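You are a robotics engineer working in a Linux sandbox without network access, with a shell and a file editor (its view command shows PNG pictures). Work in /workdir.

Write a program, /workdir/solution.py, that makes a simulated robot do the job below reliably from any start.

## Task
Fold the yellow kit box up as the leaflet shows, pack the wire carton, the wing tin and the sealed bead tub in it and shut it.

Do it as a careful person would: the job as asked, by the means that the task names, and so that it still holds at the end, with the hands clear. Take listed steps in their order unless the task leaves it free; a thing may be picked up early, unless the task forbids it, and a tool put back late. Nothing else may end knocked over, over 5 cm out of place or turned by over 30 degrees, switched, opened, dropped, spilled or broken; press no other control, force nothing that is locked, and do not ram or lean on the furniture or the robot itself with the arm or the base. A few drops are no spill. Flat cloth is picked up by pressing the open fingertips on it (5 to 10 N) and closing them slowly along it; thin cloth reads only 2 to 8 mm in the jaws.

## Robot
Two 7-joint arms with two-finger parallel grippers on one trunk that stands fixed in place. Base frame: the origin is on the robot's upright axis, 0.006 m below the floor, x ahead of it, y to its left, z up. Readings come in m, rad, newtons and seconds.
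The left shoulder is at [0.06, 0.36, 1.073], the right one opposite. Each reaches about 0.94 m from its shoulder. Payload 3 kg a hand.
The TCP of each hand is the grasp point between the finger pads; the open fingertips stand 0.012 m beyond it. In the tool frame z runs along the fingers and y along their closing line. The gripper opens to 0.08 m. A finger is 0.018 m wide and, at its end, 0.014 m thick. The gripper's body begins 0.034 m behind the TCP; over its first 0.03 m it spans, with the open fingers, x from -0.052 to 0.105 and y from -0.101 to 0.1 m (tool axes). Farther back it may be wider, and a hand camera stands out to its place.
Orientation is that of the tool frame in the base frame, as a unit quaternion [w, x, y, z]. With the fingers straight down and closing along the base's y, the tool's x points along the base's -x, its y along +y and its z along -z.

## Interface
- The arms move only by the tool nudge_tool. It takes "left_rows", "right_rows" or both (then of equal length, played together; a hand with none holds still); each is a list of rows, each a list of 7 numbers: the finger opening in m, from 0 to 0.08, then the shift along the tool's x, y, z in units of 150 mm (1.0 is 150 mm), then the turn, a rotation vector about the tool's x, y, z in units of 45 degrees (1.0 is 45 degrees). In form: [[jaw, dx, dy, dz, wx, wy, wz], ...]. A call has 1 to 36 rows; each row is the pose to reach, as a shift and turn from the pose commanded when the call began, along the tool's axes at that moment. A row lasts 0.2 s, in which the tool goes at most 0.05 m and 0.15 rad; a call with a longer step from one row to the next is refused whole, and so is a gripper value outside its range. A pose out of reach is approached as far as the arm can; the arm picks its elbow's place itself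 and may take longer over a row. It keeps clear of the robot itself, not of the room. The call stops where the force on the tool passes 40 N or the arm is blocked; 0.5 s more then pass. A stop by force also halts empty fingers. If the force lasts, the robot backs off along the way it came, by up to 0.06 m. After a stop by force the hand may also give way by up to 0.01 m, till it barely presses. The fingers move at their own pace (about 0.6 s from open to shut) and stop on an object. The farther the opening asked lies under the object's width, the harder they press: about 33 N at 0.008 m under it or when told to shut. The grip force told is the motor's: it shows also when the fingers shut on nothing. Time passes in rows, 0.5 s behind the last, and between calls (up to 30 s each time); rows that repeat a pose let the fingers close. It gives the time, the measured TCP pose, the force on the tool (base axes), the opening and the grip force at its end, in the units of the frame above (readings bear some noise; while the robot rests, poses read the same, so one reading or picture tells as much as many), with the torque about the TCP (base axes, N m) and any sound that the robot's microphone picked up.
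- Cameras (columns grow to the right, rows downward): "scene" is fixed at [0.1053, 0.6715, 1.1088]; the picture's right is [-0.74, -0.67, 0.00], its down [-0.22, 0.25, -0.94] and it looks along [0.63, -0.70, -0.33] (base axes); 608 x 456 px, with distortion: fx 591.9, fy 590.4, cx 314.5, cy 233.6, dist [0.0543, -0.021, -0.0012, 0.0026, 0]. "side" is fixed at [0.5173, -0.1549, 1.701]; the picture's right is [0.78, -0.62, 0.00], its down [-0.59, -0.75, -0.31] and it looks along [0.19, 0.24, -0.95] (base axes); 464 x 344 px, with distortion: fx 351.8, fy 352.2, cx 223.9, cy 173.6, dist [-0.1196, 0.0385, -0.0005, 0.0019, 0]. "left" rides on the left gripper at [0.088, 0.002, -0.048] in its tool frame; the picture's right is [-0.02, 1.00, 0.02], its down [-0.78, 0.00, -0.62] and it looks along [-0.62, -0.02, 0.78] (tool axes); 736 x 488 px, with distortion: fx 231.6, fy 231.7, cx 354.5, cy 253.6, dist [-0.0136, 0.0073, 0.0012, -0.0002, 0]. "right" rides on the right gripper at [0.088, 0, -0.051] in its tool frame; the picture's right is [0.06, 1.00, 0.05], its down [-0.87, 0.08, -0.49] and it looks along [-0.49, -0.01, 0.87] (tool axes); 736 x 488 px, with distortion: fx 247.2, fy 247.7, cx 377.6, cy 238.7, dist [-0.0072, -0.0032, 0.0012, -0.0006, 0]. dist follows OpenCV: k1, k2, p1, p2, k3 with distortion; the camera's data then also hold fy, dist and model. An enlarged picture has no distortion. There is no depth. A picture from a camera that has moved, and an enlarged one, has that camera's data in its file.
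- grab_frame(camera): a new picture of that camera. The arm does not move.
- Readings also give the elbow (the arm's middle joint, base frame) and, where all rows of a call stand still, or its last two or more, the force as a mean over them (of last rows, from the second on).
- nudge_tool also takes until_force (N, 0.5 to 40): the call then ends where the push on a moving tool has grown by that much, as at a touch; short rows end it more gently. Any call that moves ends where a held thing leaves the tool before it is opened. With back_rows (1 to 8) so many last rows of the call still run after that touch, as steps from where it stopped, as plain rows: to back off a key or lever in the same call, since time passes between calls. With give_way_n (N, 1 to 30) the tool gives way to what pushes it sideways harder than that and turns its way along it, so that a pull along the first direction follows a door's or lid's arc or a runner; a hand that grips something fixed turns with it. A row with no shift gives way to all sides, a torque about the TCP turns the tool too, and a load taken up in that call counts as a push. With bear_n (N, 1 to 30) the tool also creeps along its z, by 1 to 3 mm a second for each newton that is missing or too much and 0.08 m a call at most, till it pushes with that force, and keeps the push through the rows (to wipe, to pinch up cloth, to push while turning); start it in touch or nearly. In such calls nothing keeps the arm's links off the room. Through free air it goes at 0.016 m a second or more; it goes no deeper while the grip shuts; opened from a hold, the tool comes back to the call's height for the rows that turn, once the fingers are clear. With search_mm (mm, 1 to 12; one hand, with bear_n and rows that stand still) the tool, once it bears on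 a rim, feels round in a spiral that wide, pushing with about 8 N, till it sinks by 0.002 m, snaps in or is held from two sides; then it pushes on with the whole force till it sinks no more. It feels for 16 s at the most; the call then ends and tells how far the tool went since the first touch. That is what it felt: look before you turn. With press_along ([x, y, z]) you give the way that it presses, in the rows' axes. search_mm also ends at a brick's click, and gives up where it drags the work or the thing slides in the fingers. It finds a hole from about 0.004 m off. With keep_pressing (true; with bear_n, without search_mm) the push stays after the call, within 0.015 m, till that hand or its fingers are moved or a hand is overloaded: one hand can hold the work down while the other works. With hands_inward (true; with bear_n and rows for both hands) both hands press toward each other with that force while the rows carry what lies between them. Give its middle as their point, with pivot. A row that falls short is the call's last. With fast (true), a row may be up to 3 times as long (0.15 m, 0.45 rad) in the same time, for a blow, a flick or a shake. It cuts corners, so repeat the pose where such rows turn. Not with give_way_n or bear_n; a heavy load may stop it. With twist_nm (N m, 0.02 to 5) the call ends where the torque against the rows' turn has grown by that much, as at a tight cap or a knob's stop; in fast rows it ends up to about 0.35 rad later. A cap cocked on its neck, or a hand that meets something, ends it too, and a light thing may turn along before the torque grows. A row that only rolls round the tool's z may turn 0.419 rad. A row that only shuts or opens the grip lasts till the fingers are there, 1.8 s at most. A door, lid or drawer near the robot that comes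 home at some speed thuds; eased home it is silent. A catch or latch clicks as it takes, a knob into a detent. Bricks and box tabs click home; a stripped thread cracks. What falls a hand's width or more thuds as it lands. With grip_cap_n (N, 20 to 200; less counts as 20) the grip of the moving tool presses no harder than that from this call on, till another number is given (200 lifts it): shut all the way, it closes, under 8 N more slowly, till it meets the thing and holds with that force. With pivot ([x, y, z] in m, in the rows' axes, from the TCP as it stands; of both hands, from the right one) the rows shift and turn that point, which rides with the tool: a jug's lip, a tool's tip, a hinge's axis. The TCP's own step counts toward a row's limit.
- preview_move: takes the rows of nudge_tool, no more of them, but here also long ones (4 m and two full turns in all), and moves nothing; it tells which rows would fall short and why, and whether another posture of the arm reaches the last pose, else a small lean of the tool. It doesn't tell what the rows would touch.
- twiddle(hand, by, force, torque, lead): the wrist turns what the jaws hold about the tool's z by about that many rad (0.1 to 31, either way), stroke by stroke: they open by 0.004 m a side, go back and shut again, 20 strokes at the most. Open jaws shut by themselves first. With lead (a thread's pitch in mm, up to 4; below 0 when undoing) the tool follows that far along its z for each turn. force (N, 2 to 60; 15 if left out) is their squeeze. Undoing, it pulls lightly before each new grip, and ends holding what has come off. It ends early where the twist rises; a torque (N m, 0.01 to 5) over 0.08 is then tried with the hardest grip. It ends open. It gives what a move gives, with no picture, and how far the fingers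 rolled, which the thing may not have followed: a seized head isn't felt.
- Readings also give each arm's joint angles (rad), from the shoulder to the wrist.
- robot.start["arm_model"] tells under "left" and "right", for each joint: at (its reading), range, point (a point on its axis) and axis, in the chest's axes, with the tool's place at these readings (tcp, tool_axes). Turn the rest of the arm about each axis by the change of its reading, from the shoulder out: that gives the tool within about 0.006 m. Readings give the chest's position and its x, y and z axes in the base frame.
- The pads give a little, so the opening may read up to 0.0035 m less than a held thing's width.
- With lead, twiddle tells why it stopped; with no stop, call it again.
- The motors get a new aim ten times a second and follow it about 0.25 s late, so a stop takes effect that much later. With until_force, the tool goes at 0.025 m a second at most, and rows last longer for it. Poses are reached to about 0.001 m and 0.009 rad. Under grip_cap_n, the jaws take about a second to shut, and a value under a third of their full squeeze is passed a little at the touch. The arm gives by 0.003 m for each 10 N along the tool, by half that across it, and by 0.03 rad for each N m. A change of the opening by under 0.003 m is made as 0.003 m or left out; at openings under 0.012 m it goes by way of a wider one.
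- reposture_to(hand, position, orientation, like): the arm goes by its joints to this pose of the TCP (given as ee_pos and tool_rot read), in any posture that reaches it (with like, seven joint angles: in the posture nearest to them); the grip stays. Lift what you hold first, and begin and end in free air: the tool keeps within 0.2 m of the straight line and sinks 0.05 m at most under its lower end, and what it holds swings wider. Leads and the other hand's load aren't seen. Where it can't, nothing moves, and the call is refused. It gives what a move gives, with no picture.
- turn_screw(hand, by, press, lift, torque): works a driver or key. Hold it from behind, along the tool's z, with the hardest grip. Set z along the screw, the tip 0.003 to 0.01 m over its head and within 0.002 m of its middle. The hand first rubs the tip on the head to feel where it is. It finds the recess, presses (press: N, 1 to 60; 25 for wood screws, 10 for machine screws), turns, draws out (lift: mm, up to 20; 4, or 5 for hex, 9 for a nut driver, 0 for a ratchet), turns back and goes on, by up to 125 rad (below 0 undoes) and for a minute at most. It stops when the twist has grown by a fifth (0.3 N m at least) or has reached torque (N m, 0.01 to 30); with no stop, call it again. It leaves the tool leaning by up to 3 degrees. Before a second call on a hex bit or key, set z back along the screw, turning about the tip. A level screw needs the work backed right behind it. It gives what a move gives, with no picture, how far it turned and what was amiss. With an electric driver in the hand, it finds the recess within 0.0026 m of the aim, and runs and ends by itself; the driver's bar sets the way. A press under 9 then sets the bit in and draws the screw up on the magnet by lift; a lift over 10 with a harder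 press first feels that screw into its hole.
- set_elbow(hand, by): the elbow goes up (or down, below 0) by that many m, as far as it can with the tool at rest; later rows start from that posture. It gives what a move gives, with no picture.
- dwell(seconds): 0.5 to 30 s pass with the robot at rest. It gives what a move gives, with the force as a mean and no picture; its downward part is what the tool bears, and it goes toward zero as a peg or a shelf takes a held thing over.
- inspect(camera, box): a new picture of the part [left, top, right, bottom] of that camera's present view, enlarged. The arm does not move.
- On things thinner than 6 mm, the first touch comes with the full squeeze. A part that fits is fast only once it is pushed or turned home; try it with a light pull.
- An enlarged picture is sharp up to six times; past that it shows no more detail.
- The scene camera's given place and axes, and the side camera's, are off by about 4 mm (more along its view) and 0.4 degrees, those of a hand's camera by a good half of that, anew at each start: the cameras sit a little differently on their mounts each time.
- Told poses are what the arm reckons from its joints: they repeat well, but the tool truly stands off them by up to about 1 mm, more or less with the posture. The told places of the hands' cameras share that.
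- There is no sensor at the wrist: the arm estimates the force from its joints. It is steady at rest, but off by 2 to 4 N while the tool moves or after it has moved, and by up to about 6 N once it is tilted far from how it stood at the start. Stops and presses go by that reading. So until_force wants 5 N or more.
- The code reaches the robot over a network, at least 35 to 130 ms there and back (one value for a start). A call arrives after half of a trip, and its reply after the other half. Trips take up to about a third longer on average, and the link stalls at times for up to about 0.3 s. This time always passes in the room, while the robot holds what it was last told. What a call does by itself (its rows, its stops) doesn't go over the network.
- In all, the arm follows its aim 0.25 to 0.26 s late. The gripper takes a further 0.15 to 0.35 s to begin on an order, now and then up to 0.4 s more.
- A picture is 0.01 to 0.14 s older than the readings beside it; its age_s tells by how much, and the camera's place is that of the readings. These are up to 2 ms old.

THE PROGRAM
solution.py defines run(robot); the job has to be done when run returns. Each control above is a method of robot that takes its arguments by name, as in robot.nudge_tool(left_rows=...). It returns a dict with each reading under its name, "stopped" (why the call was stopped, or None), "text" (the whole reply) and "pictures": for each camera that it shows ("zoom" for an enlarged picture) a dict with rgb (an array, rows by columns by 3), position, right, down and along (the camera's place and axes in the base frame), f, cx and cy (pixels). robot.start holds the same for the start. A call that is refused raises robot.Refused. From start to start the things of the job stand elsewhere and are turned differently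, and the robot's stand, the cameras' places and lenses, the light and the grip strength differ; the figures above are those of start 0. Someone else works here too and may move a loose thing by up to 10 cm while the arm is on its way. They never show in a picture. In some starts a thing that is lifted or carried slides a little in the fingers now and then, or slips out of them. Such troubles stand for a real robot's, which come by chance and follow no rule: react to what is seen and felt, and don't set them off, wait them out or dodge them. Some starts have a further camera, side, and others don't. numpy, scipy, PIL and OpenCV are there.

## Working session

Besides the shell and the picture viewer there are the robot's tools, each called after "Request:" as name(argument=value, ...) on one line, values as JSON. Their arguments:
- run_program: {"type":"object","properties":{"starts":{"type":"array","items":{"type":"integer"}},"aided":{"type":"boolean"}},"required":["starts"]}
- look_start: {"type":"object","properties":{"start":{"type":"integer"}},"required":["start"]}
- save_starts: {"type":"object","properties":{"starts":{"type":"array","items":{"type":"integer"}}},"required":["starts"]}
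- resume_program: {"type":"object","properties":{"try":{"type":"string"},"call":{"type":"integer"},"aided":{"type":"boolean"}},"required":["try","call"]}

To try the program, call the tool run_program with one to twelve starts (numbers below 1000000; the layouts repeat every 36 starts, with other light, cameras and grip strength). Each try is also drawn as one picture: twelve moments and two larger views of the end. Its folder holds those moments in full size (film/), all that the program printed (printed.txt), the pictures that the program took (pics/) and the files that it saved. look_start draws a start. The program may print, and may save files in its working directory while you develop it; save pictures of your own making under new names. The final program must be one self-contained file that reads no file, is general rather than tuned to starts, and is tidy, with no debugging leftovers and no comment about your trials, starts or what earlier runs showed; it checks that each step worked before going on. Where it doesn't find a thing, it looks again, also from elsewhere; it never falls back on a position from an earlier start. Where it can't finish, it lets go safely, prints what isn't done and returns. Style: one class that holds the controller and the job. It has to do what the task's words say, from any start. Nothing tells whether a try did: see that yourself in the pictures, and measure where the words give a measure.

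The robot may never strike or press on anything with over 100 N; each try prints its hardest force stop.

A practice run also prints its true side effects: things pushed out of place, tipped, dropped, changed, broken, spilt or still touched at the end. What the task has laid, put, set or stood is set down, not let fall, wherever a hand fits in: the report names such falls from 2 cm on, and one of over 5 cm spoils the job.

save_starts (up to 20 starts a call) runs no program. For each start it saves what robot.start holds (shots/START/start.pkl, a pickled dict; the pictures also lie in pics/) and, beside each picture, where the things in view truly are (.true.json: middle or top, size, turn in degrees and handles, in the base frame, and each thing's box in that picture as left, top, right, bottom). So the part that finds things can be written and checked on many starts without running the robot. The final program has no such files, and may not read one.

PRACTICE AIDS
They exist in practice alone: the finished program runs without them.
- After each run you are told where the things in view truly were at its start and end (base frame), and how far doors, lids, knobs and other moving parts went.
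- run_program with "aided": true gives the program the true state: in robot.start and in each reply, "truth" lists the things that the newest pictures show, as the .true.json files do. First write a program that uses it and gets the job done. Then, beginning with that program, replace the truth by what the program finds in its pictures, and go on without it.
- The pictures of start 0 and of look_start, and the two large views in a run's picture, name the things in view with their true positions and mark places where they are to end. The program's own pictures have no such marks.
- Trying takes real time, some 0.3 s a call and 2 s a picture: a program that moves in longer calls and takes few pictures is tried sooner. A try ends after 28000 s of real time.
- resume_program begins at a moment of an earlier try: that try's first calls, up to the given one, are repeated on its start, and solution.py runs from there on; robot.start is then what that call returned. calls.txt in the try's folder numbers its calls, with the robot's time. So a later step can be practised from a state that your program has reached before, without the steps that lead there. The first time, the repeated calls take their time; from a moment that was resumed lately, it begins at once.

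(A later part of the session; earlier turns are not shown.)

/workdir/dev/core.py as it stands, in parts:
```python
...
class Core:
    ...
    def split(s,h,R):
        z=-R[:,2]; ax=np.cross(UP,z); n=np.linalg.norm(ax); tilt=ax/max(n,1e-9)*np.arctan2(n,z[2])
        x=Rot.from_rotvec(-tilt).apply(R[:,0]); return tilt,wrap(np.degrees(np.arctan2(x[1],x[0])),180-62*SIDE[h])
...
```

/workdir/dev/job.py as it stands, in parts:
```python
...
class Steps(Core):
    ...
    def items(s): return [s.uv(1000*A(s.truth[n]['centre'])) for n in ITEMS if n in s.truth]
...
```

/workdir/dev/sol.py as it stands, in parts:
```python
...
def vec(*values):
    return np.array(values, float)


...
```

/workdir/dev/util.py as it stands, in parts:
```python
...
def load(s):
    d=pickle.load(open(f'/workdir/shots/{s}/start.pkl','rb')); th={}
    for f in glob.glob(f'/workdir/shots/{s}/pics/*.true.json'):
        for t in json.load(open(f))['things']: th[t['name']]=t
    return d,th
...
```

View /workdir/pics/m.png

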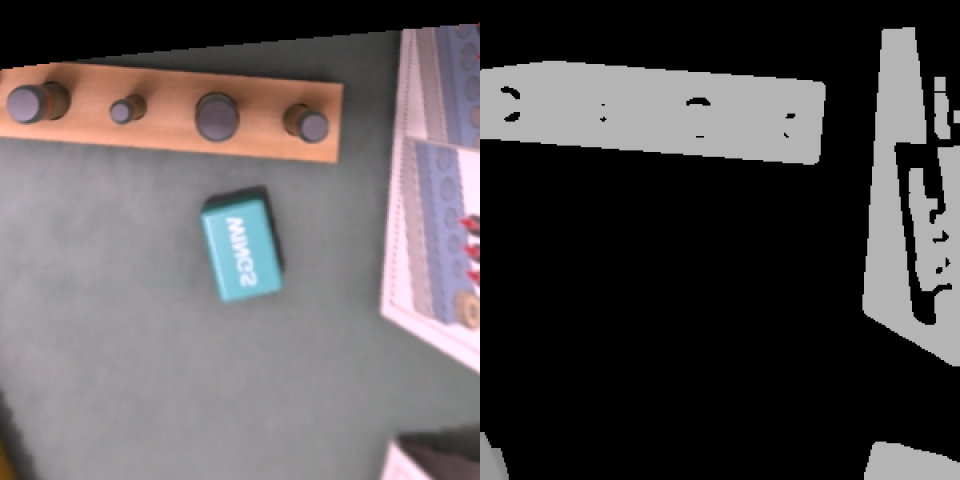

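```bash
cd /workdir/dev && python3 - <<'E'
from rec import *
import json
W={}
for d in sorted(glob.glob('/workdir/runs/0[56]?_start*')):
    fs=sorted(glob.glob(d+'/look_*.pkl')+glob.glob(d+'/spot_*.pkl'),key=lambda f:f[-7:])
    if len(fs)<20: continue
    n=int(d.split('start')[1]); first={}; moved=[]
    prev={}
    for f in fs:
        D=pickle.load(open(f,'rb'))
        for k,o in D['items'].items():
            first.setdefault(k,o)
            if k[-3:] in('tub','tin','ton'):
                c=vec(*o['centre'])*1e3
                if k in prev and 5<norm(c-prev[k])<110 and abs(c[2]-prev[k][2])<1.5: moved.append((k[-6:],f[-7:-4],prev[k][:2].round().tolist(),(c-prev[k])[:2].round().tolist()))
                prev[k]=c
    W[n]=first
    if moved: print(d[-11:],moved)
pickle.dump(W,open('world.pkl','wb'))
print(sorted(W))
for k in ('punch stand','round punch','cutter leaflet','box leaflet','can strip'):
    for n in (15,8):
        if k in W[n]: print(n,{a:b for a,b in W[n][k].items() if a not in('box','boxes')})
E
```

```text
/054_start0 [('ng tin', '466', [847.0, -86.0], [-38.0, 70.0])]
/054_start1 [('ad tub', '401', [643.0, -22.0], [77.0, 24.0]), ('ng tin', '472', [632.0, 258.0], [2.0, -28.0]), ('ad tub', '472', [675.0, 234.0], [0.0, -31.0]), ('carton', '522', [633.0, 153.0], [8.0, -82.0]), ('ng tin', '522', [634.0, 230.0], [9.0, -80.0]), ('ad tub', '522', [675.0, 203.0], [8.0, -82.0]), ('carton', '553', [641.0, 71.0], [1.0, -10.0]), ('ng tin', '553', [643.0, 150.0], [-2.0, -12.0]), ('ad tub', '553', [683.0, 121.0], [-1.0, -12.0]), ('carton', '574', [642.0, 61.0], [-1.0, 17.0]), ('ng tin', '574', [641.0, 138.0], [3.0, 17.0]), ('ad tub', '574', [682.0, 109.0], [1.0, 14.0]), ('carton', '596', [641.0, 78.0], [24.0, -6.0]), ('ng tin', '596', [644.0, 155.0], [19.0, -12.0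]), ('ad tub', '596', [683.0, 123.0], [19.0, -13.0]), ('carton', '617', [665.0, 72.0], [-23.0, 1.0]), ('ng tin', '617', [663.0, 143.0], [-12.0, -1.0]), ('ad tub', '617', [702.0, 110.0], [-17.0, -6.0]), ('carton', '650', [642.0, 73.0], [34.0, 3.0]), ('ng tin', '650', [651.0, 142.0], [23.0, 9.0]), ('ad tub', '650', [685.0, 104.0], [25.0, 10.0])]
/057_start0 [('ad tub', '359', [745.0, -107.0], [-80.0, 21.0]), ('ad tub', '363', [665.0, -86.0], [-15.0, 4.0]), ('carton', '436', [661.0, 107.0], [-5.0, -82.0]), ('ng tin', '436', [615.0, 50.0], [-7.0, -84.0]), ('ad tub', '436', [618.0, 130.0], [-8.0, -84.0]), ('carton', '480', [656.0, 25.0], [15.0, 9.0]), ('ng tin', '480', [608.0, -34.0], [18.0, 12.0]), ('ad tub', '480', [610.0, 46.0], [15.0, 9.0]), ('carton', '496', [671.0, 34.0], [-5.0, 60.0]), ('ng tin', '496', [626.0, -22.0], [-6.0, 59.0]), ('ad tub', '496', [625.0, 55.0], [-7.0, 59.0]), ('carton', '534', [666.0, 94.0], [6.0, -2.0])]
/061_start1 [('ng tin', '487', [625.0, 258.0], [5.0, -26.0]), ('ad tub', '487', [668.0, 233.0], [4.0, -30.0]), ('carton', '539', [631.0, 156.0], [7.0, -82.0]), ('ng tin', '539', [630.0, 231.0], [9.0, -79.0]), ('ad tub', '539', [672.0, 203.0], [8.0, -82.0]), ('carton', '583', [638.0, 74.0], [17.0, 14.0]), ('ng tin', '583', [639.0, 152.0], [17.0, 11.0]), ('ad tub', '583', [680.0, 121.0], [14.0, 11.0]), ('carton', '599', [655.0, 88.0], [-22.0, 75.0]), ('ng tin', '599', [656.0, 163.0], [-21.0, 77.0]), ('ad tub', '599', [694.0, 132.0], [-23.0, 75.0]), ('ng tin', '636', [635.0, 240.0], [7.0, -2.0]), ('ad tub', '636', [671.0, 207.0], [6.0, -4.0])]
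061_start16 [('carton', '467', [603.0, -12.0], [11.0, 8.0]), ('ng tin', '467', [592.0, 60.0], [13.0, 6.0]), ('ad tub', '467', [646.0, 39.0], [11.0, 4.0]), ('carton', '483', [614.0, -4.0], [-11.0, -11.0]), ('ng tin', '483', [605.0, 66.0], [-14.0, -11.0]), ('ad tub', '483', [657.0, 43.0], [-13.0, -9.0])]
/061_start2 [('carton', '470', [601.0, -26.0], [17.0, 13.0]), ('ng tin', '470', [598.0, 47.0], [15.0, 10.0]), ('ad tub', '470', [645.0, 25.0], [15.0, 9.0]), ('carton', '486', [618.0, -13.0], [-11.0, -13.0]), ('ng tin', '486', [613.0, 57.0], [-12.0, -12.0]), ('ad tub', '486', [660.0, 34.0], [-12.0, -12.0])]
/061_start3 [('ng tin', '388', [651.0, 128.0], [2.0, -78.0]), ('carton', '468', [602.0, -6.0], [1.0, -14.0]), ('ng tin', '468', [653.0, 50.0], [1.0, -10.0]), ('ad tub', '468', [600.0, 66.0], [0.0, -15.0]), ('carton', '512', [603.0, -20.0], [11.0, 8.0]), ('ng tin', '512', [654.0, 40.0], [12.0, 4.0]), ('ad tub', '512', [600.0, 51.0], [12.0, 7.0]), ('carton', '528', [614.0, -12.0], [-9.0, 28.0]), ('ng tin', '528', [666.0, 44.0], [-10.0, 29.0]), ('ad tub', '528', [612.0, 58.0], [-10.0, 28.0]), ('carton', '563', [605.0, 16.0], [-1.0, 16.0]), ('ng tin', '563', [656.0, 73.0], [5.0, 7.0]), ('ad tub', '563', [602.0, 86.0], [7.0, 12.0])]
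/061_start6 [('carton', '205', [650.0, 67.0], [-38.0, 35.0]), ('carton', '367', [613.0, 102.0], [20.0, -2.0]), ('carton', '441', [645.0, 243.0], [2.0, -92.0]), ('ad tub', '441', [600.0, 269.0], [2.0, -94.0]), ('carton', '505', [648.0, 151.0], [0.0, -54.0]), ('ng tin', '505', [606.0, 107.0], [-2.0, -56.0]), ('ad tub', '505', [603.0, 175.0], [-2.0, -56.0]), ('carton', '549', [648.0, 97.0], [13.0, 12.0]), ('ng tin', '549', [604.0, 51.0], [17.0, 15.0]), ('ad tub', '549', [601.0, 119.0], [14.0, 13.0]), ('carton', '565', [661.0, 109.0], [-12.0, 76.0]), ('ng tin', '565', [621.0, 66.0], [-15.0, 74.0]), ('ad tub', '565', [615.0, 132.0], [-15.0, 74.0]), ('carton', '603', [649.0, 185.0], [8.0, -5.0]), ('ng tin', '603', [606.0, 140.0], [5.0, -4.0]), ('ad tub', '603', [600.0, 206.0], [9.0, -3.0])]
/061_start8 [('carton', '475', [626.0, 55.0], [12.0, 14.0]), ('ng tin', '475', [671.0, 33.0], [13.0, 13.0]), ('ad tub', '475', [632.0, -17.0], [14.0, 16.0]), ('carton', '491', [638.0, 69.0], [-10.0, -14.0]), ('ng tin', '491', [684.0, 46.0], [-10.0, -14.0]), ('ad tub', '491', [646.0, -1.0], [-10.0, -14.0])]
066_start10 [('ad tub', '452', [651.0, 99.0], [-5.0, -12.0]), ('carton', '473', [603.0, 56.0], [-1.0, -64.0]), ('ng tin', '473', [599.0, 125.0], [-2.0, -64.0]), ('ad tub', '473', [646.0, 87.0], [-1.0, -63.0]), ('carton', '519', [602.0, -8.0], [18.0, 8.0]), ('ng tin', '519', [597.0, 61.0], [21.0, 7.0]), ('ad tub', '519', [645.0, 24.0], [19.0, 7.0]), ('carton', '535', [620.0, 0.0], [-14.0, -12.0]), ('ng tin', '535', [618.0, 68.0], [-16.0, -13.0]), ('ad tub', '535', [664.0, 31.0], [-16.0, -11.0]), ('ng tin', '579', [602.0, 55.0], [5.0, 1.0])]
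066_start11 [('carton', '436', [788.0, -160.0], [28.0, 52.0]), ('carton', '440', [816.0, -108.0], [20.0, 34.0])]
/066_start7 [('ad tub', '402', [648.0, 109.0], [3.0, -83.0]), ('carton', '521', [607.0, -21.0], [15.0, 12.0]), ('ng tin', '521', [601.0, 52.0], [12.0, 10.0]), ('ad tub', '521', [652.0, 26.0], [11.0, 12.0]), ('carton', '537', [622.0, -9.0], [-11.0, 11.0]), ('ng tin', '537', [613.0, 62.0], [-10.0, 10.0]), ('ad tub', '537', [663.0, 38.0], [-9.0, 7.0]), ('ad tub', '581', [654.0, 45.0], [2.0, -5.0])]
067_start11 [('carton', '474', [605.0, -7.0], [13.0, 11.0]), ('ng tin', '474', [651.0, 41.0], [13.0, 7.0]), ('ad tub', '474', [600.0, 64.0], [16.0, 7.0]), ('carton', '490', [618.0, 4.0], [-13.0, -17.0]), ('ng tin', '490', [664.0, 48.0], [-15.0, -16.0]), ('ad tub', '490', [616.0, 71.0], [-15.0, -17.0]), ('ng tin', '534', [649.0, 32.0], [5.0, -5.0]), ('ad tub', '534', [601.0, 54.0], [6.0, -1.0])]
067_start13 [('ad tub', '377', [655.0, 114.0], [-3.0, -27.0]), ('carton', '467', [606.0, 37.0], [-2.0, -61.0]), ('ng tin', '467', [600.0, 109.0], [-3.0, -61.0]), ('ad tub', '467', [653.0, 86.0], [-3.0, -60.0]), ('carton', '511', [604.0, -24.0], [17.0, 14.0]), ('ng tin', '511', [597.0, 48.0], [18.0, 12.0]), ('ad tub', '511', [650.0, 26.0], [17.0, 10.0]), ('carton', '527', [621.0, -10.0], [-9.0, 59.0]), ('ng tin', '527', [615.0, 60.0], [-11.0, 59.0]), ('ad tub', '527', [667.0, 36.0], [-11.0, 60.0]), ('ad tub', '571', [656.0, 96.0], [4.0, -5.0])]
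/067_start4 [('carton', '446', [612.0, 74.0], [-2.0, -14.0]), ('ng tin', '446', [624.0, 7.0], [-2.0, -14.0]), ('ad tub', '446', [671.0, 56.0], [-2.0, -14.0]), ('carton', '491', [610.0, 60.0], [16.0, 5.0]), ('ng tin', '491', [622.0, -7.0], [16.0, 6.0]), ('ad tub', '491', [669.0, 42.0], [18.0, -4.0]), ('carton', '507', [626.0, 65.0], [-11.0, -9.0]), ('ng tin', '507', [638.0, -1.0], [-10.0, -9.0]), ('ad tub', '507', [687.0, 38.0], [-11.0, -8.0]), ('ad tub', '551', [676.0, 30.0], [4.0, -4.0])]
/067_start5 [('ng tin', '365', [649.0, 88.0], [-1.0, -24.0]), ('carton', '413', [597.0, 89.0], [1.0, -14.0]), ('ng tin', '413', [649.0, 64.0], [0.0, -14.0]), ('carton', '466', [598.0, 75.0], [0.0, -20.0]), ('ng tin', '466', [649.0, 50.0], [1.0, -20.0]), ('ad tub', '466', [603.0, 9.0], [1.0, -20.0]), ('carton', '511', [598.0, 55.0], [15.0, 9.0]), ('ng tin', '511', [650.0, 30.0], [14.0, 8.0]), ('ad tub', '511', [604.0, -11.0], [15.0, 10.0]), ('carton', '527', [613.0, 64.0], [-12.0, 47.0]), ('ng tin', '527', [664.0, 38.0], [-11.0, 48.0]), ('ad tub', '527', [619.0, -1.0], [-11.0, 47.0])]
/067_start9 [('carton', '470', [605.0, -5.0], [14.0, 14.0]), ('ng tin', '470', [651.0, 43.0], [14.0, 10.0]), ('ad tub', '470', [599.0, 66.0], [14.0, 12.0]), ('carton', '486', [619.0, 9.0], [-12.0, -12.0]), ('ng tin', '486', [665.0, 53.0], [-13.0, -11.0]), ('ad tub', '486', [613.0, 78.0], [-13.0, -12.0]), ('ng tin', '530', [652.0, 42.0], [4.0, -5.0]), ('ad tub', '530', [600.0, 66.0], [5.0, -1.0])]
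069_start12 [('carton', '464', [677.0, 25.0], [12.0, 12.0]), ('ng tin', '464', [625.0, 56.0], [13.0, 13.0]), ('ad tub', '464', [632.0, -17.0], [14.0, 14.0]), ('carton', '480', [689.0, 37.0], [-12.0, -22.0]), ('ng tin', '480', [638.0, 69.0], [-12.0, -23.0]), ('ad tub', '480', [646.0, -3.0], [-11.0, -22.0]), ('carton', '524', [677.0, 15.0], [4.0, -4.0])]
069_start14 [('carton', '390', [648.0, 104.0], [0.0, -23.0]), ('carton', '441', [648.0, 81.0], [-1.0, -61.0]), ('ad tub', '441', [599.0, 109.0], [-1.0, -61.0]), ('carton', '522', [648.0, 21.0], [11.0, 7.0]), ('ng tin', '522', [605.0, -20.0], [12.0, 10.0]), ('ad tub', '522', [598.0, 48.0], [15.0, 8.0]), ('carton', '538', [659.0, 28.0], [-11.0, 19.0]), ('ng tin', '538', [617.0, -10.0], [-11.0, 18.0]), ('ad tub', '538', [613.0, 56.0], [-13.0, 18.0])]
069_start17 [('ad tub', '391', [649.0, 116.0], [0.0, -13.0]), ('ng tin', '405', [700.0, -63.0], [37.0, 46.0]), ('ng tin', '410', [737.0, -17.0], [20.0, 25.0]), ('carton', '492', [602.0, 54.0], [3.0, -69.0]), ('ng tin', '492', [600.0, 129.0], [3.0, -69.0]), ('ad tub', '492', [650.0, 104.0], [3.0, -69.0]), ('carton', '536', [605.0, -15.0], [14.0, 13.0]), ('ng tin', '536', [603.0, 60.0], [12.0, 12.0]), ('ad tub', '536', [653.0, 35.0], [12.0, 12.0]), ('carton', '552', [619.0, -2.0], [-14.0, 39.0]), ('ng tin', '552', [615.0, 72.0], [-14.0, 39.0]), ('ad tub', '552', [665.0, 47.0], [-14.0, 39.0]), ('ng tin', '596', [601.0, 111.0], [7.0, 0.0]), ('ad tub', '596', [651.0, 86.0], [6.0, -4.0])]
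069_start18 [('ng tin', '041', [548.0, -238.0], [-6.0, -1.0]), ('carton', '505', [609.0, -25.0], [14.0, 12.0]), ('ng tin', '505', [658.0, 17.0], [13.0, 9.0]), ('ad tub', '505', [607.0, 49.0], [16.0, 10.0]), ('carton', '521', [623.0, -13.0], [-8.0, -14.0]), ('ng tin', '521', [671.0, 26.0], [-10.0, -12.0]), ('ad tub', '521', [623.0, 59.0], [-11.0, -14.0]), ('ad tub', '565', [612.0, 45.0], [6.0, 0.0])]
069_start19 [('ad tub', '178', [648.0, -53.0], [-79.0, 23.0]), ('ad tub', '221', [569.0, -30.0], [12.0, -9.0]), ('ad tub', '382', [651.0, 111.0], [2.0, -56.0]), ('carton', '474', [600.0, 75.0], [-1.0, -23.0]), ('ng tin', '474', [602.0, 2.0], [-1.0, -23.0]), ('ad tub', '474', [653.0, 55.0], [-1.0, -22.0]), ('carton', '520', [599.0, 52.0], [15.0, 14.0]), ('ng tin', '520', [601.0, -21.0], [18.0, 16.0]), ('ad tub', '520', [652.0, 33.0], [17.0, 14.0]), ('carton', '536', [614.0, 66.0], [-17.0, 12.0]), ('ng tin', '536', [619.0, -5.0], [-16.0, 12.0]), ('ad tub', '536', [669.0, 47.0], [-17.0, 12.0]), ('carton', '580', [597.0, 78.0], [6.0, -1.0]), ('ad tub', '580', [652.0, 59.0], [6.0, -5.0])]
[0, 1, 2, 3, 4, 5, 6, 7, 8, 9, 10, 11, 12, 13, 14, 15, 16, 17, 18, 19]
15 {'name': 'punch stand', 'centre': [0.747, -0.111, 0.742], 'size': [0.046, 0.291, 0.017], 'yaw': -86.0, 'tilt': 0, 'foot_top_z': [0.734, 0.751]}
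8 {'name': 'punch stand', 'centre': [0.773, -0.272, 0.754], 'size': [0.047, 0.292, 0.017], 'yaw': -88.0, 'tilt': 0, 'foot_top_z': [0.745, 0.762]}
15 {'name': 'round punch', 'centre': [0.723, -0.113, 0.765], 'size': [0.02, 0.02, 0.053], 'yaw': -86.0, 'tilt': 0, 'foot_top_z': [0.739, 0.792]}
8 {'name': 'round punch', 'centre': [0.749, -0.272, 0.777], 'size': [0.02, 0.02, 0.053], 'yaw': -88.0, 'tilt': 0, 'foot_top_z': [0.751, 0.803]}
8 {'name': 'cutter leaflet', 'centre': [1.055, -0.357, 0.878], 'size': [0.42, 0.193, 0.265], 'yaw': -88.0, 'tilt': 0, 'foot_top_z': [0.745, 1.011]}
15 {'name': 'can strip', 'centre': [0.845, -0.292, 0.746], 'size': [0.199, 0.041, 0.001], 'yaw': -83.0, 'tilt': 0, 'foot_top_z': [0.746, 0.747]}
8 {'name': 'can strip', 'centre': [0.901, -0.424, 0.758], 'size': [0.205, 0.042, 0.001], 'yaw': -96.0, 'tilt': 0, 'foot_top_z': [0.758, 0.759]}
```

```bash
cd /workdir && ls dev
```

```text
B
D
F
L
S
V
a.py
col.py
core.py
e1.py
e2.py
e3.py
e4.py
e5.py
e6.py
e7.py
e8.py
ed.py
extra.py
j1.py
j2.py
j3.py
j4.py
job.py
job_v1.py
kin.py
lay.pkl
lay.py
lib0.py
m.py
mock.py
mont.py
probe.py
rec.py
rect.py
sol.py
sol0.py
sol_057.py
sol_061.py
sol_066.py
sol_067.py
sol_069.py
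t1.py
t10.py
t11.py
t12.py
t2.py
t3.py
t4.py
t5.py
t6.py
t7.py
t8.py
t9.py
util.py
v1.py
v2.py
world.pkl
```

```bash
cd /workdir && sed -n 1,420p dev/sol.py
```

```text
"""Folds the yellow kit box, packs three things in it and shuts it.

Lengths are in mm and angles in degrees. The box frame has its origin under the middle of the floor
panel, x toward the right side wall and y toward the lid. The bench frame has u behind the bench's
front edge and v along it, to the left. Flat panels are gripped where they overhang that edge.
"""
import re
from collections import namedtuple
from contextlib import suppress
from itertools import product

import cv2
import numpy as np
from numpy.linalg import norm
from scipy.optimize import least_squares
from scipy.spatial.transform import Rotation

Pose = namedtuple('Pose', 'p R jaw')
View = namedtuple('View', 'eye axes corner red yellow light seen')

LEFT, RIGHT = HANDS = 'left', 'right'
OTHER = {LEFT: RIGHT, RIGHT: LEFT}
SIGN = {LEFT: -1, RIGHT: 1}
CARTON, TIN, TUB = THINGS = 'wire carton', 'wing tin', 'bead tub'
PATCHES = {CARTON: ((46, 46), 1, 18.5), TIN: ((52, 36), 2, 17.5), TUB: ((32, 32), 21, 21)}  # size, from and to height
CARD, WALL, THING_HEIGHT, CLUTTER_HEIGHT = 3, 48, 22, 60
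BALANCE_Y, GYRATION = 51, 190
REACH = 700
BENCH_TINT = -.15, .2
UP = np.array([0., 0., 1.])
TCP, TIP = (0, 0, 0), (0, 0, 12)
HAND_HULL = np.array([(x, k * y, z) for k in np.linspace(-1, 1, 15) for x, y, z in (
    (0, 101, -34), (20, 101, -34), (-20, 101, -34), (31, 101, -60), (-31, 101, -60),
    (-52, 18, -34), (-52, 18, -64), (75, 22, -40), (105, 22, -40), (105, 22, -64))])


def symmetric(*points):
    return [(r, k * t) for r, t in points for k in (1, -1)]


def blank_panels():
    """Each panel's parent, direction from it, distance of its crease, and outline (outward, along the crease)."""
    panels = {
        'floor': (None, 0, 0, symmetric((-76.5, 71.7), (76.5, 71.7))),
        'front': ('floor', -90, 71.7, symmetric((0, 78), (46.3, 78))),
        'top': ('front', 0, 46.3, symmetric((0, 76), (5.5, 76))),
        'inner': ('top', 0, 5.5, symmetric((0, 74), (44.3, 71), (46, 59))),
        'back': ('floor', 90, 71.7, symmetric((0, 76.5), (45, 76.5))),
        'lid': ('back', 0, 45, symmetric((0, 72.7), (133, 72.7))),
        'flap': ('lid', 0, 133, symmetric((0, 67), (36.6, 55.5)))}
    wing = (0, 6.3), (8, 7.8), (16, 13.3), (29, 31.3), (37.3, 46.3), (37.3, 111.8), (0, 125.8)
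    for side, g in SIGN.items():
        panels[side] = ('floor', 90 - 90 * g, 76.5, symmetric((0, 68.7), (45, 68.7)))
        panels[f'{side} wing'] = ('lid', -90 * g, 72, [(r, g * t) for r, t in wing])
        for end, f, length in (('back', 1, 51.8), ('front', -1, 59.5)):
            ear = (0, 3.5), (length, 3.5), (length, 33.3), (length - 20, 43.3), (0, 43.3)
            panels[f'{side} {end} ear'] = (side, 90 * g * f, 68.5, [(r, -g * f * t) for r, t in ear])
    return panels


PANELS = blank_panels()
SLABS = {name: np.array([[(r, t, n) for r, t in panel[3]] for n in (-CARD / 2, CARD / 2)])
         for name, panel in PANELS.items()}


def vec(*values):
    return np.array(values, float)


def sin(a):
    return np.sin(np.radians(a))


def cos(a):
    return np.cos(np.radians(a))


def bearing(v):
    return np.degrees(np.arctan2(v[1], v[0]))


def wrap(a, middle=0, period=360):
    return (a - middle + period / 2) % period - period / 2 + middle


def rx(a):
    return vec((1, 0, 0), (0, cos(a), -sin(a)), (0, sin(a), cos(a)))


def ry(a):
    return vec((cos(a), 0, sin(a)), (0, 1, 0), (-sin(a), 0, cos(a)))


def rz(a):
    return vec((cos(a), -sin(a), 0), (sin(a), cos(a), 0), (0, 0, 1))


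def aim(camera, lean=0, toward=0):
    """Fingers down with the camera at a bearing, then the wrist leant toward another bearing."""
    return rz(toward) @ ry(lean) @ rz(camera - toward) @ np.diag([1., -1., -1.])


def sweep(start, end, step=7):
    return np.linspace(start, end, int(abs(end - start) / step) + 2)


def frame(panel, box):
    """Origin and axes of a panel in the base frame: x outward, y along its crease, z out of its inner face."""
    parent, direction, distance, _ = PANELS[panel]
    if parent is None:
        return vec(box['x'], box['y'], box['z'] + CARD / 2), rz(box['yaw'])
    p, R = frame(parent, box)
    R = R @ rz(direction)
    return p + distance * R[:, 0], R @ ry(-box[panel])


def slabs(box):
    """The corners of every panel's outer and inner face, in the base frame."""
    for panel, slab in SLABS.items():
        p, R = frame(panel, box)
        yield p + slab @ R.T


def blur(image, sigma=1):
    return cv2.GaussianBlur(np.float32(image), (0, 0), sigma)


def plan_view(picture, middle, half):
    """The picture laid on the level plane through middle at 1 mm a pixel: columns along x, rows along y."""
    corner = middle - vec(half, half, 0)
    x, y = np.meshgrid(*[np.arange(2 * half, dtype='f')] * 2)
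    ray = np.dstack([x, y, 0 * x]) + (corner - picture['eye']).astype('f')
    x, y, depth = (ray @ np.float32(picture[axis]) for axis in ('right', 'down', 'along'))
    x, y = x / np.maximum(depth, 1), y / np.maximum(depth, 1)
    rows, columns = picture['rgb'].shape[:2]
    f, cx, cy = picture['f'], picture['cx'], picture['cy']
    k1, k2, p1, p2, k3 = picture.get('dist', [0] * 5)
    r = np.minimum(x * x + y * y, (rows ** 2 + columns ** 2) / (2 * f) ** 2)
    gain = 1 + r * (k1 + r * (k2 + r * k3))
    column = cx + f * (x * gain + 2 * p1 * x * y + p2 * (r + 2 * x * x))
    row = cy + picture.get('fy', f) * (y * gain + p1 * (r + 2 * y * y) + 2 * p2 * x * y)
    seen = (depth > 20) & (column > 0) & (column < columns - 1) & (row > 0) & (row < rows - 1)
    rgb = blur(picture['rgb'], .6)
    red, green, blue = np.log(cv2.remap(rgb, np.float32(column), np.float32(row), cv2.INTER_LINEAR).T + 6)
    red, yellow = (red - green).T - picture['tint'][0], (green - blue).T - picture['tint'][1]
    return View(picture['eye'], picture.get('axes'), corner, red, yellow, green.T, seen)


def project(view, points):
    ray = points - view.eye
    return (view.eye + ray * (view.corner[2] - view.eye[2]) / ray[:, 2:] - view.corner)[:, :2]


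def silhouette(view, box):
    """Where the view shows the box's printed faces. The card's cut edges are dark and do not count."""
    mask = np.zeros(view.seen.shape, np.uint8)
    for outer, inner in slabs(box):
        face = inner if (view.eye - outer[0]) @ (inner[0] - outer[0]) > 0 else outer
        cv2.fillConvexPoly(mask, cv2.convexHull(np.int32(np.round(16 * project(view, face)))), 1, shift=4)
    return mask


def bare_bench(view):
    return view.seen & (abs(blur(view.red, 1.5)) < .13) & (abs(blur(view.yellow, 1.5)) < .2)


def occupied(view):
    return cv2.morphologyEx(np.uint8(view.seen & ~bare_bench(view)), cv2.MORPH_OPEN, np.ones((7, 7)))


def card_evidence(view):
    """1 where the view shows yellow card, -1 where it shows something else, 0 where it shows nothing."""
    card = np.percentile(view.yellow[view.seen], 96)
    return np.float32(np.clip((view.yellow - np.clip(.4 * card, .2, .5)) / .15, -1, 1) * view.seen)


def thing_mask(view, thing):
    """The small patches of the carton's red, the tin's teal or the yellow of the tub's label, lettering included."""
    red, yellow = blur(view.red), blur(view.yellow)
    coloured = np.uint8(view.seen & {CARTON: (red > .3) & (yellow < .7 * red - .2),
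                                     TIN: (red < -.16) & (yellow < -red),
                                     TUB: (yellow > .15) & (yellow > .8 * red)}[thing])
    mask = 0 * coloured
    for outline in cv2.findContours(coloured, cv2.RETR_LIST, cv2.CHAIN_APPROX_NONE)[0]:
        if -6000 < cv2.contourArea(outline, oriented=True) < 0:
            cv2.fillPoly(mask, [outline], 1)
    return mask


class Setback(Exception):
    """A step did not go as planned."""


class BoxPacker:
    def __init__(self, robot):
        self.robot = robot
        self.reading = robot.start
        self.pose = {hand: Pose(*self.measured(hand), 80) for hand in HANDS}
        self.mount = {hand: np.zeros(3) for hand in HANDS}
        self.tint = {hand: vec(*BENCH_TINT) for hand in HANDS}
        self.box = dict.fromkeys([*PANELS, 'x', 'y', 'z', 'yaw'], 0.)
        self.last_seen = dict(self.box)
        self.edge = self.edge_yaw = 0.
        self.things, self.packed = {}, []
        self.clutter = -np.inf
        self.clicks = 0

    # Frames

    def at(self, x, y, z=0):
        return vec(self.box['x'], self.box['y'], self.box['z']) + rz(self.box['yaw']) @ vec(x, y, z)

    def bench(self, u, v, z=0):
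        return rz(self.edge_yaw) @ vec(self.edge + u, v, self.box['z'] + z)

    def on_bench(self, p):
        return (p - self.bench(0, 0)) @ rz(self.edge_yaw)[:, :2]

    def in_box(self, p):
        return abs((p - self.at(0, 0)) @ rz(self.box['yaw'])).max() < 70

    def box_pose(self, point, R, jaw=0, tool=TIP):
        """The pose that puts a point of the tool at a point of the box frame."""
        R = rz(self.box['yaw']) @ R
        return Pose(self.at(*point) - R @ tool, R, jaw)

    def panel_pose(self, panel, angle, point, camera, slant=0, jaw=0, **bends):
        """The pose that has a panel, folded to an angle, between the fingers."""
        p, R = frame(panel, {**self.box, **bends, panel: angle})
        return Pose(p + R @ point, R @ ry(90) @ aim(camera, slant, camera), jaw)

    # Arms

    def call(self, control, **arguments):
        try:
            reply = getattr(self.robot, control)(**arguments)
        except self.robot.Refused as refusal:
            raise Setback(f'{control} was refused: {refusal}')
        if 'left_ee_pos' in reply:
            self.reading = reply
        self.clicks += reply['text'].count('click')
        return reply

    def measured(self, hand):
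        w, x, y, z = self.reading[f'{hand}_tool_rot']
        return 1000 * vec(*self.reading[f'{hand}_ee_pos']), Rotation.from_quat([x, y, z, w]).as_matrix()

    def opening(self, hand):
        return 1000 * self.reading[f'{hand}_opening']

    def arm(self, hand):
        model = self.robot.start['arm_model'][hand]
        return model, 1000 * (vec(*model['point'], model['tcp']) + self.robot.start['chest position'])

    def overreach(self, hand, pose):
        wrist = (pose.p - 207 * pose.R[:, 2] - self.arm(hand)[1][0]) @ pose.R
        return np.hypot(norm(wrist[:2]) - 88, wrist[2]) - REACH

    def eased(self, hand, pose):
        """The pose leant about its fingertips toward the shoulder as far as the reach demands."""
        tip = pose.p + pose.R @ TIP
        toward = rz(bearing(self.arm(hand)[1][0] - tip))
        for lean in range(40):
            R = toward @ ry(lean) @ toward.T @ pose.R
            leant = Pose(tip - R @ TIP, R, pose.jaw)
            if self.overreach(hand, leant) < 0:
                break
        return leant

    def posture(self, hand, pose, elbow=0):
        """Joint angles for a pose, with the elbow swung outward by so many rad."""
        model, points = self.arm(hand)

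        def miss(q):
            p, R = points[-1], vec(*model['tool_axes']).T
            turns = Rotation.from_rotvec(vec(*model['axis']) * (q - model['at'])[:, None]).as_matrix()
            for turn, centre in zip(turns[::-1], points[-2::-1]):
                p, R = centre + turn @ (p - centre), turn @ R
            return np.r_[(p - pose.p) / 300, Rotation.from_matrix(pose.R @ R.T).as_rotvec(), .02 * (q[2] - elbow)]

        g, heading = SIGN[hand], bearing(pose.p - 207 * pose.R[:, 2] - points[0])
        roll, pitch, twist = Rotation.from_matrix(ry(-149) @ rz(-heading) @ pose.R).as_euler('ZYZ', degrees=True)
        guess = np.radians([g * heading, 17, 0, 132, g * roll, pitch, wrap(g * twist, -45)])
        low, high = vec(*model['range']).T
        return least_squares(miss, np.clip(guess, low + .1, high - .1), bounds=(low + .05, high - .05)).x

    def go(self, hand, *path, **options):
        return self.go_together({hand: path}, **options)

    def go_together(self, paths, step=30, **options):
        """Runs hands through equally many poses, step mm a row at most. Tells whether a touch or a loss ended it."""
        rows = {hand: [self.pose[hand]] for hand in paths}
        for goals in zip(*paths.values()):
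            legs = [(row, row[-1], goal, Rotation.from_matrix(row[-1].R.T @ goal.R).as_rotvec())
                    for row, goal in zip(rows.values(), goals)]
            count = 1 + int(max(max(norm(b.p - a.p) / step, norm(turn) / .14) for _, a, b, turn in legs))
            for row, a, b, turn in legs:
                row += [Pose(a.p + k * (b.p - a.p), a.R @ Rotation.from_rotvec(k * turn).as_matrix(), b.jaw)
                        for k in np.arange(1, count + 1) / count]
        if any(self.in_bench(pose) > self.in_bench(row[0]) + 1 for row in rows.values() for pose in row):
            raise Setback('the hand would hit the bench')
        for first in range(1, max(map(len, rows.values())), 36):
            for hand, row in rows.items():
                p, R, _ = self.pose[hand]
                options[f'{hand}_rows'] = [np.r_[
                    goal.jaw / 1000, (goal.p - p) @ R / 150,
                    Rotation.from_matrix(R.T @ goal.R).as_rotvec(degrees=True) / 45].tolist()
                    for goal in row[first:first + 36]]
                self.pose[hand] = row[first:first + 36][-1]
            reply = self.call('nudge_tool', **options)
            stop = reply['stopped'] or ('out of reach' if 'out of reach' in reply['text'] else '')
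            if stop:
                for hand in rows:
                    self.pose[hand] = Pose(*self.measured(hand), self.pose[hand].jaw)
                if 'held thing' in stop and all(self.pose[hand].jaw for hand in rows):  # card slid off open jaws
                    reached = first + int(re.search(r'row (\d+)|$', stop)[1] or 1) - 1
                    return self.go_together({hand: row[reached:] for hand, row in rows.items()}, step, **options)
                if 'held thing' in stop or 'until_force' in options and reply['stopped'] and 'limit' not in stop:
                    return True
                raise Setback(stop)
        return False

    def in_bench(self, pose):
        """How deep the hand's body would lie in the bench top."""
        hull = pose.p + HAND_HULL @ pose.R.T
        return max(0, np.minimum(self.box['z'] + 2 - hull[:, 2], self.on_bench(hull)[:, 0] + 4).max())

    def move(self, hand, pose, elbow=0):
        """Rises over the box's highest panel, swings over to a pose and comes straight down on it."""
        height = max(slab[..., 2].max() for slab in slabs(self.box)) + 62
        raised = lambda low: Pose(vec(*low.p[:2], max(low.p[2], height)), low.R, pose.jaw)
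        if self.pose[hand].p[2] < height or self.pose[hand].jaw != pose.jaw:
            self.go(hand, raised(self.pose[hand]), step=45)
        above = raised(pose)
        x, y, z, w = Rotation.from_matrix(pose.R).as_quat().tolist()
        reply = self.call('reposture_to', hand=hand, position=(above.p / 1000).tolist(), orientation=[w, x, y, z],
                          like=self.posture(hand, above, elbow).tolist())
        if reply['stopped']:
            self.pose[hand] = Pose(*self.measured(hand), pose.jaw)
            raise Setback(reply['stopped'])
        self.pose[hand] = above
        if above.p[2] > pose.p[2]:
            self.go(hand, pose, step=35)

    def shifted(self, hand, up=0, back=0):
        p, R, jaw = self.pose[hand]
        return Pose(p + up * UP - back * R[:, 2], R, jaw)

    def park(self, hand):
        spot = vec(500, self.box['y'] / 2 - 330 * SIGN[hand], self.box['z'] + 250)
        if norm(spot - self.pose[hand].p) > 70:
            self.move(hand, Pose(spot, aim(180 + 60 * SIGN[hand]), self.pose[hand].jaw))

    def wait(self, seconds):
        self.call('dwell', seconds=seconds)

    def jaws(self, hand, jaw, squeeze=200):
        self.go(hand, self.pose[hand]._replace(jaw=jaw), grip_cap_n=squeeze)

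    def check_grip(self, hand, least=1.5, most=6):
        if not least < self.opening(hand) < most:
            raise Setback(f'the {hand} hand has no proper grip: its jaws are {self.opening(hand):.1f} mm apart')

    def grip(self, hand, *approach, **way):
        self.move(hand, approach[0], **way)
        self.go(hand, *approach[1:], step=15)
        self.jaws(hand, 0)
        self.check_grip(hand)

    def release(self, hand, jaw=30, back=45):
        self.jaws(hand, jaw)
        self.go(hand, self.shifted(hand, back=back))

    def let_go(self):
        """Opens and draws back both hands, the higher one first, and parks them."""
        hands = sorted(HANDS, key=lambda hand: -self.pose[hand].p[2])
        for hand in hands:
            with suppress(Setback):
                self.release(hand, min(80, self.opening(hand) + 36), 55)
        for hand in hands:
            with suppress(Setback):
                self.park(hand)

    # Seeing

    def picture(self, hand):
        picture, R = self.call('grab_frame', camera=hand)['pictures'][hand], self.pose[hand].R
        eye = 1000 * vec(*picture['position']) + R @ self.mount[hand]
        return {**picture, 'eye': eye, 'axes': R, 'tint': self.tint[hand].tolist()}

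    def picture_over(self, hand, point, camera):
        self.park(OTHER[hand])
        self.move(hand, self.eased(hand, Pose(point, aim(camera), self.pose[hand].jaw)))
        self.jaws(hand, 80)
        return self.picture(hand)

    def search(self, views, box, turns):
        """The best rough place and turn of the box in these views, and its score."""
        shrink = lambda image: cv2.resize(np.float32(image), None, fx=.25, fy=.25, interpolation=cv2.INTER_AREA)
        evidence = [np.pad(shrink(card_evidence(view)), 70) for view in views]
        found = []
        for turn in turns:
            trial = {**box, 'yaw': box['yaw'] + turn}
            shapes = [shrink(silhouette(view, trial)) for view in views]
            match = sum(cv2.matchTemplate(seen, 2 * shape - cv2.dilate(shape, np.ones((7, 7))), cv2.TM_CCORR)
                        for seen, shape in zip(evidence, shapes))
            _, score, _, (column, row) = cv2.minMaxLoc(match)
            found.append((score, {**trial, 'x': box['x'] + 4 * (column - 70), 'y': box['y'] + 4 * (row - 70)}))
        return max(found, key=lambda entry: entry[0])

    def fit(self, views, box, free=()):
        """Refines the box's place, turn and the free values until it covers the yellow best. Gives its score too."""
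        evidence = [blur(card_evidence(view)) for view in views]
        expected = {panel: box[panel] for panel in free if panel in PANELS}

        def score(trial):
            cover = sum(seen[silhouette(view, trial).view(bool)].sum() for view, seen in zip(views, evidence))
            return cover - 4 * sum(abs(trial[panel] - angle) for panel, angle in expected.items())

        for panel in expected:
```

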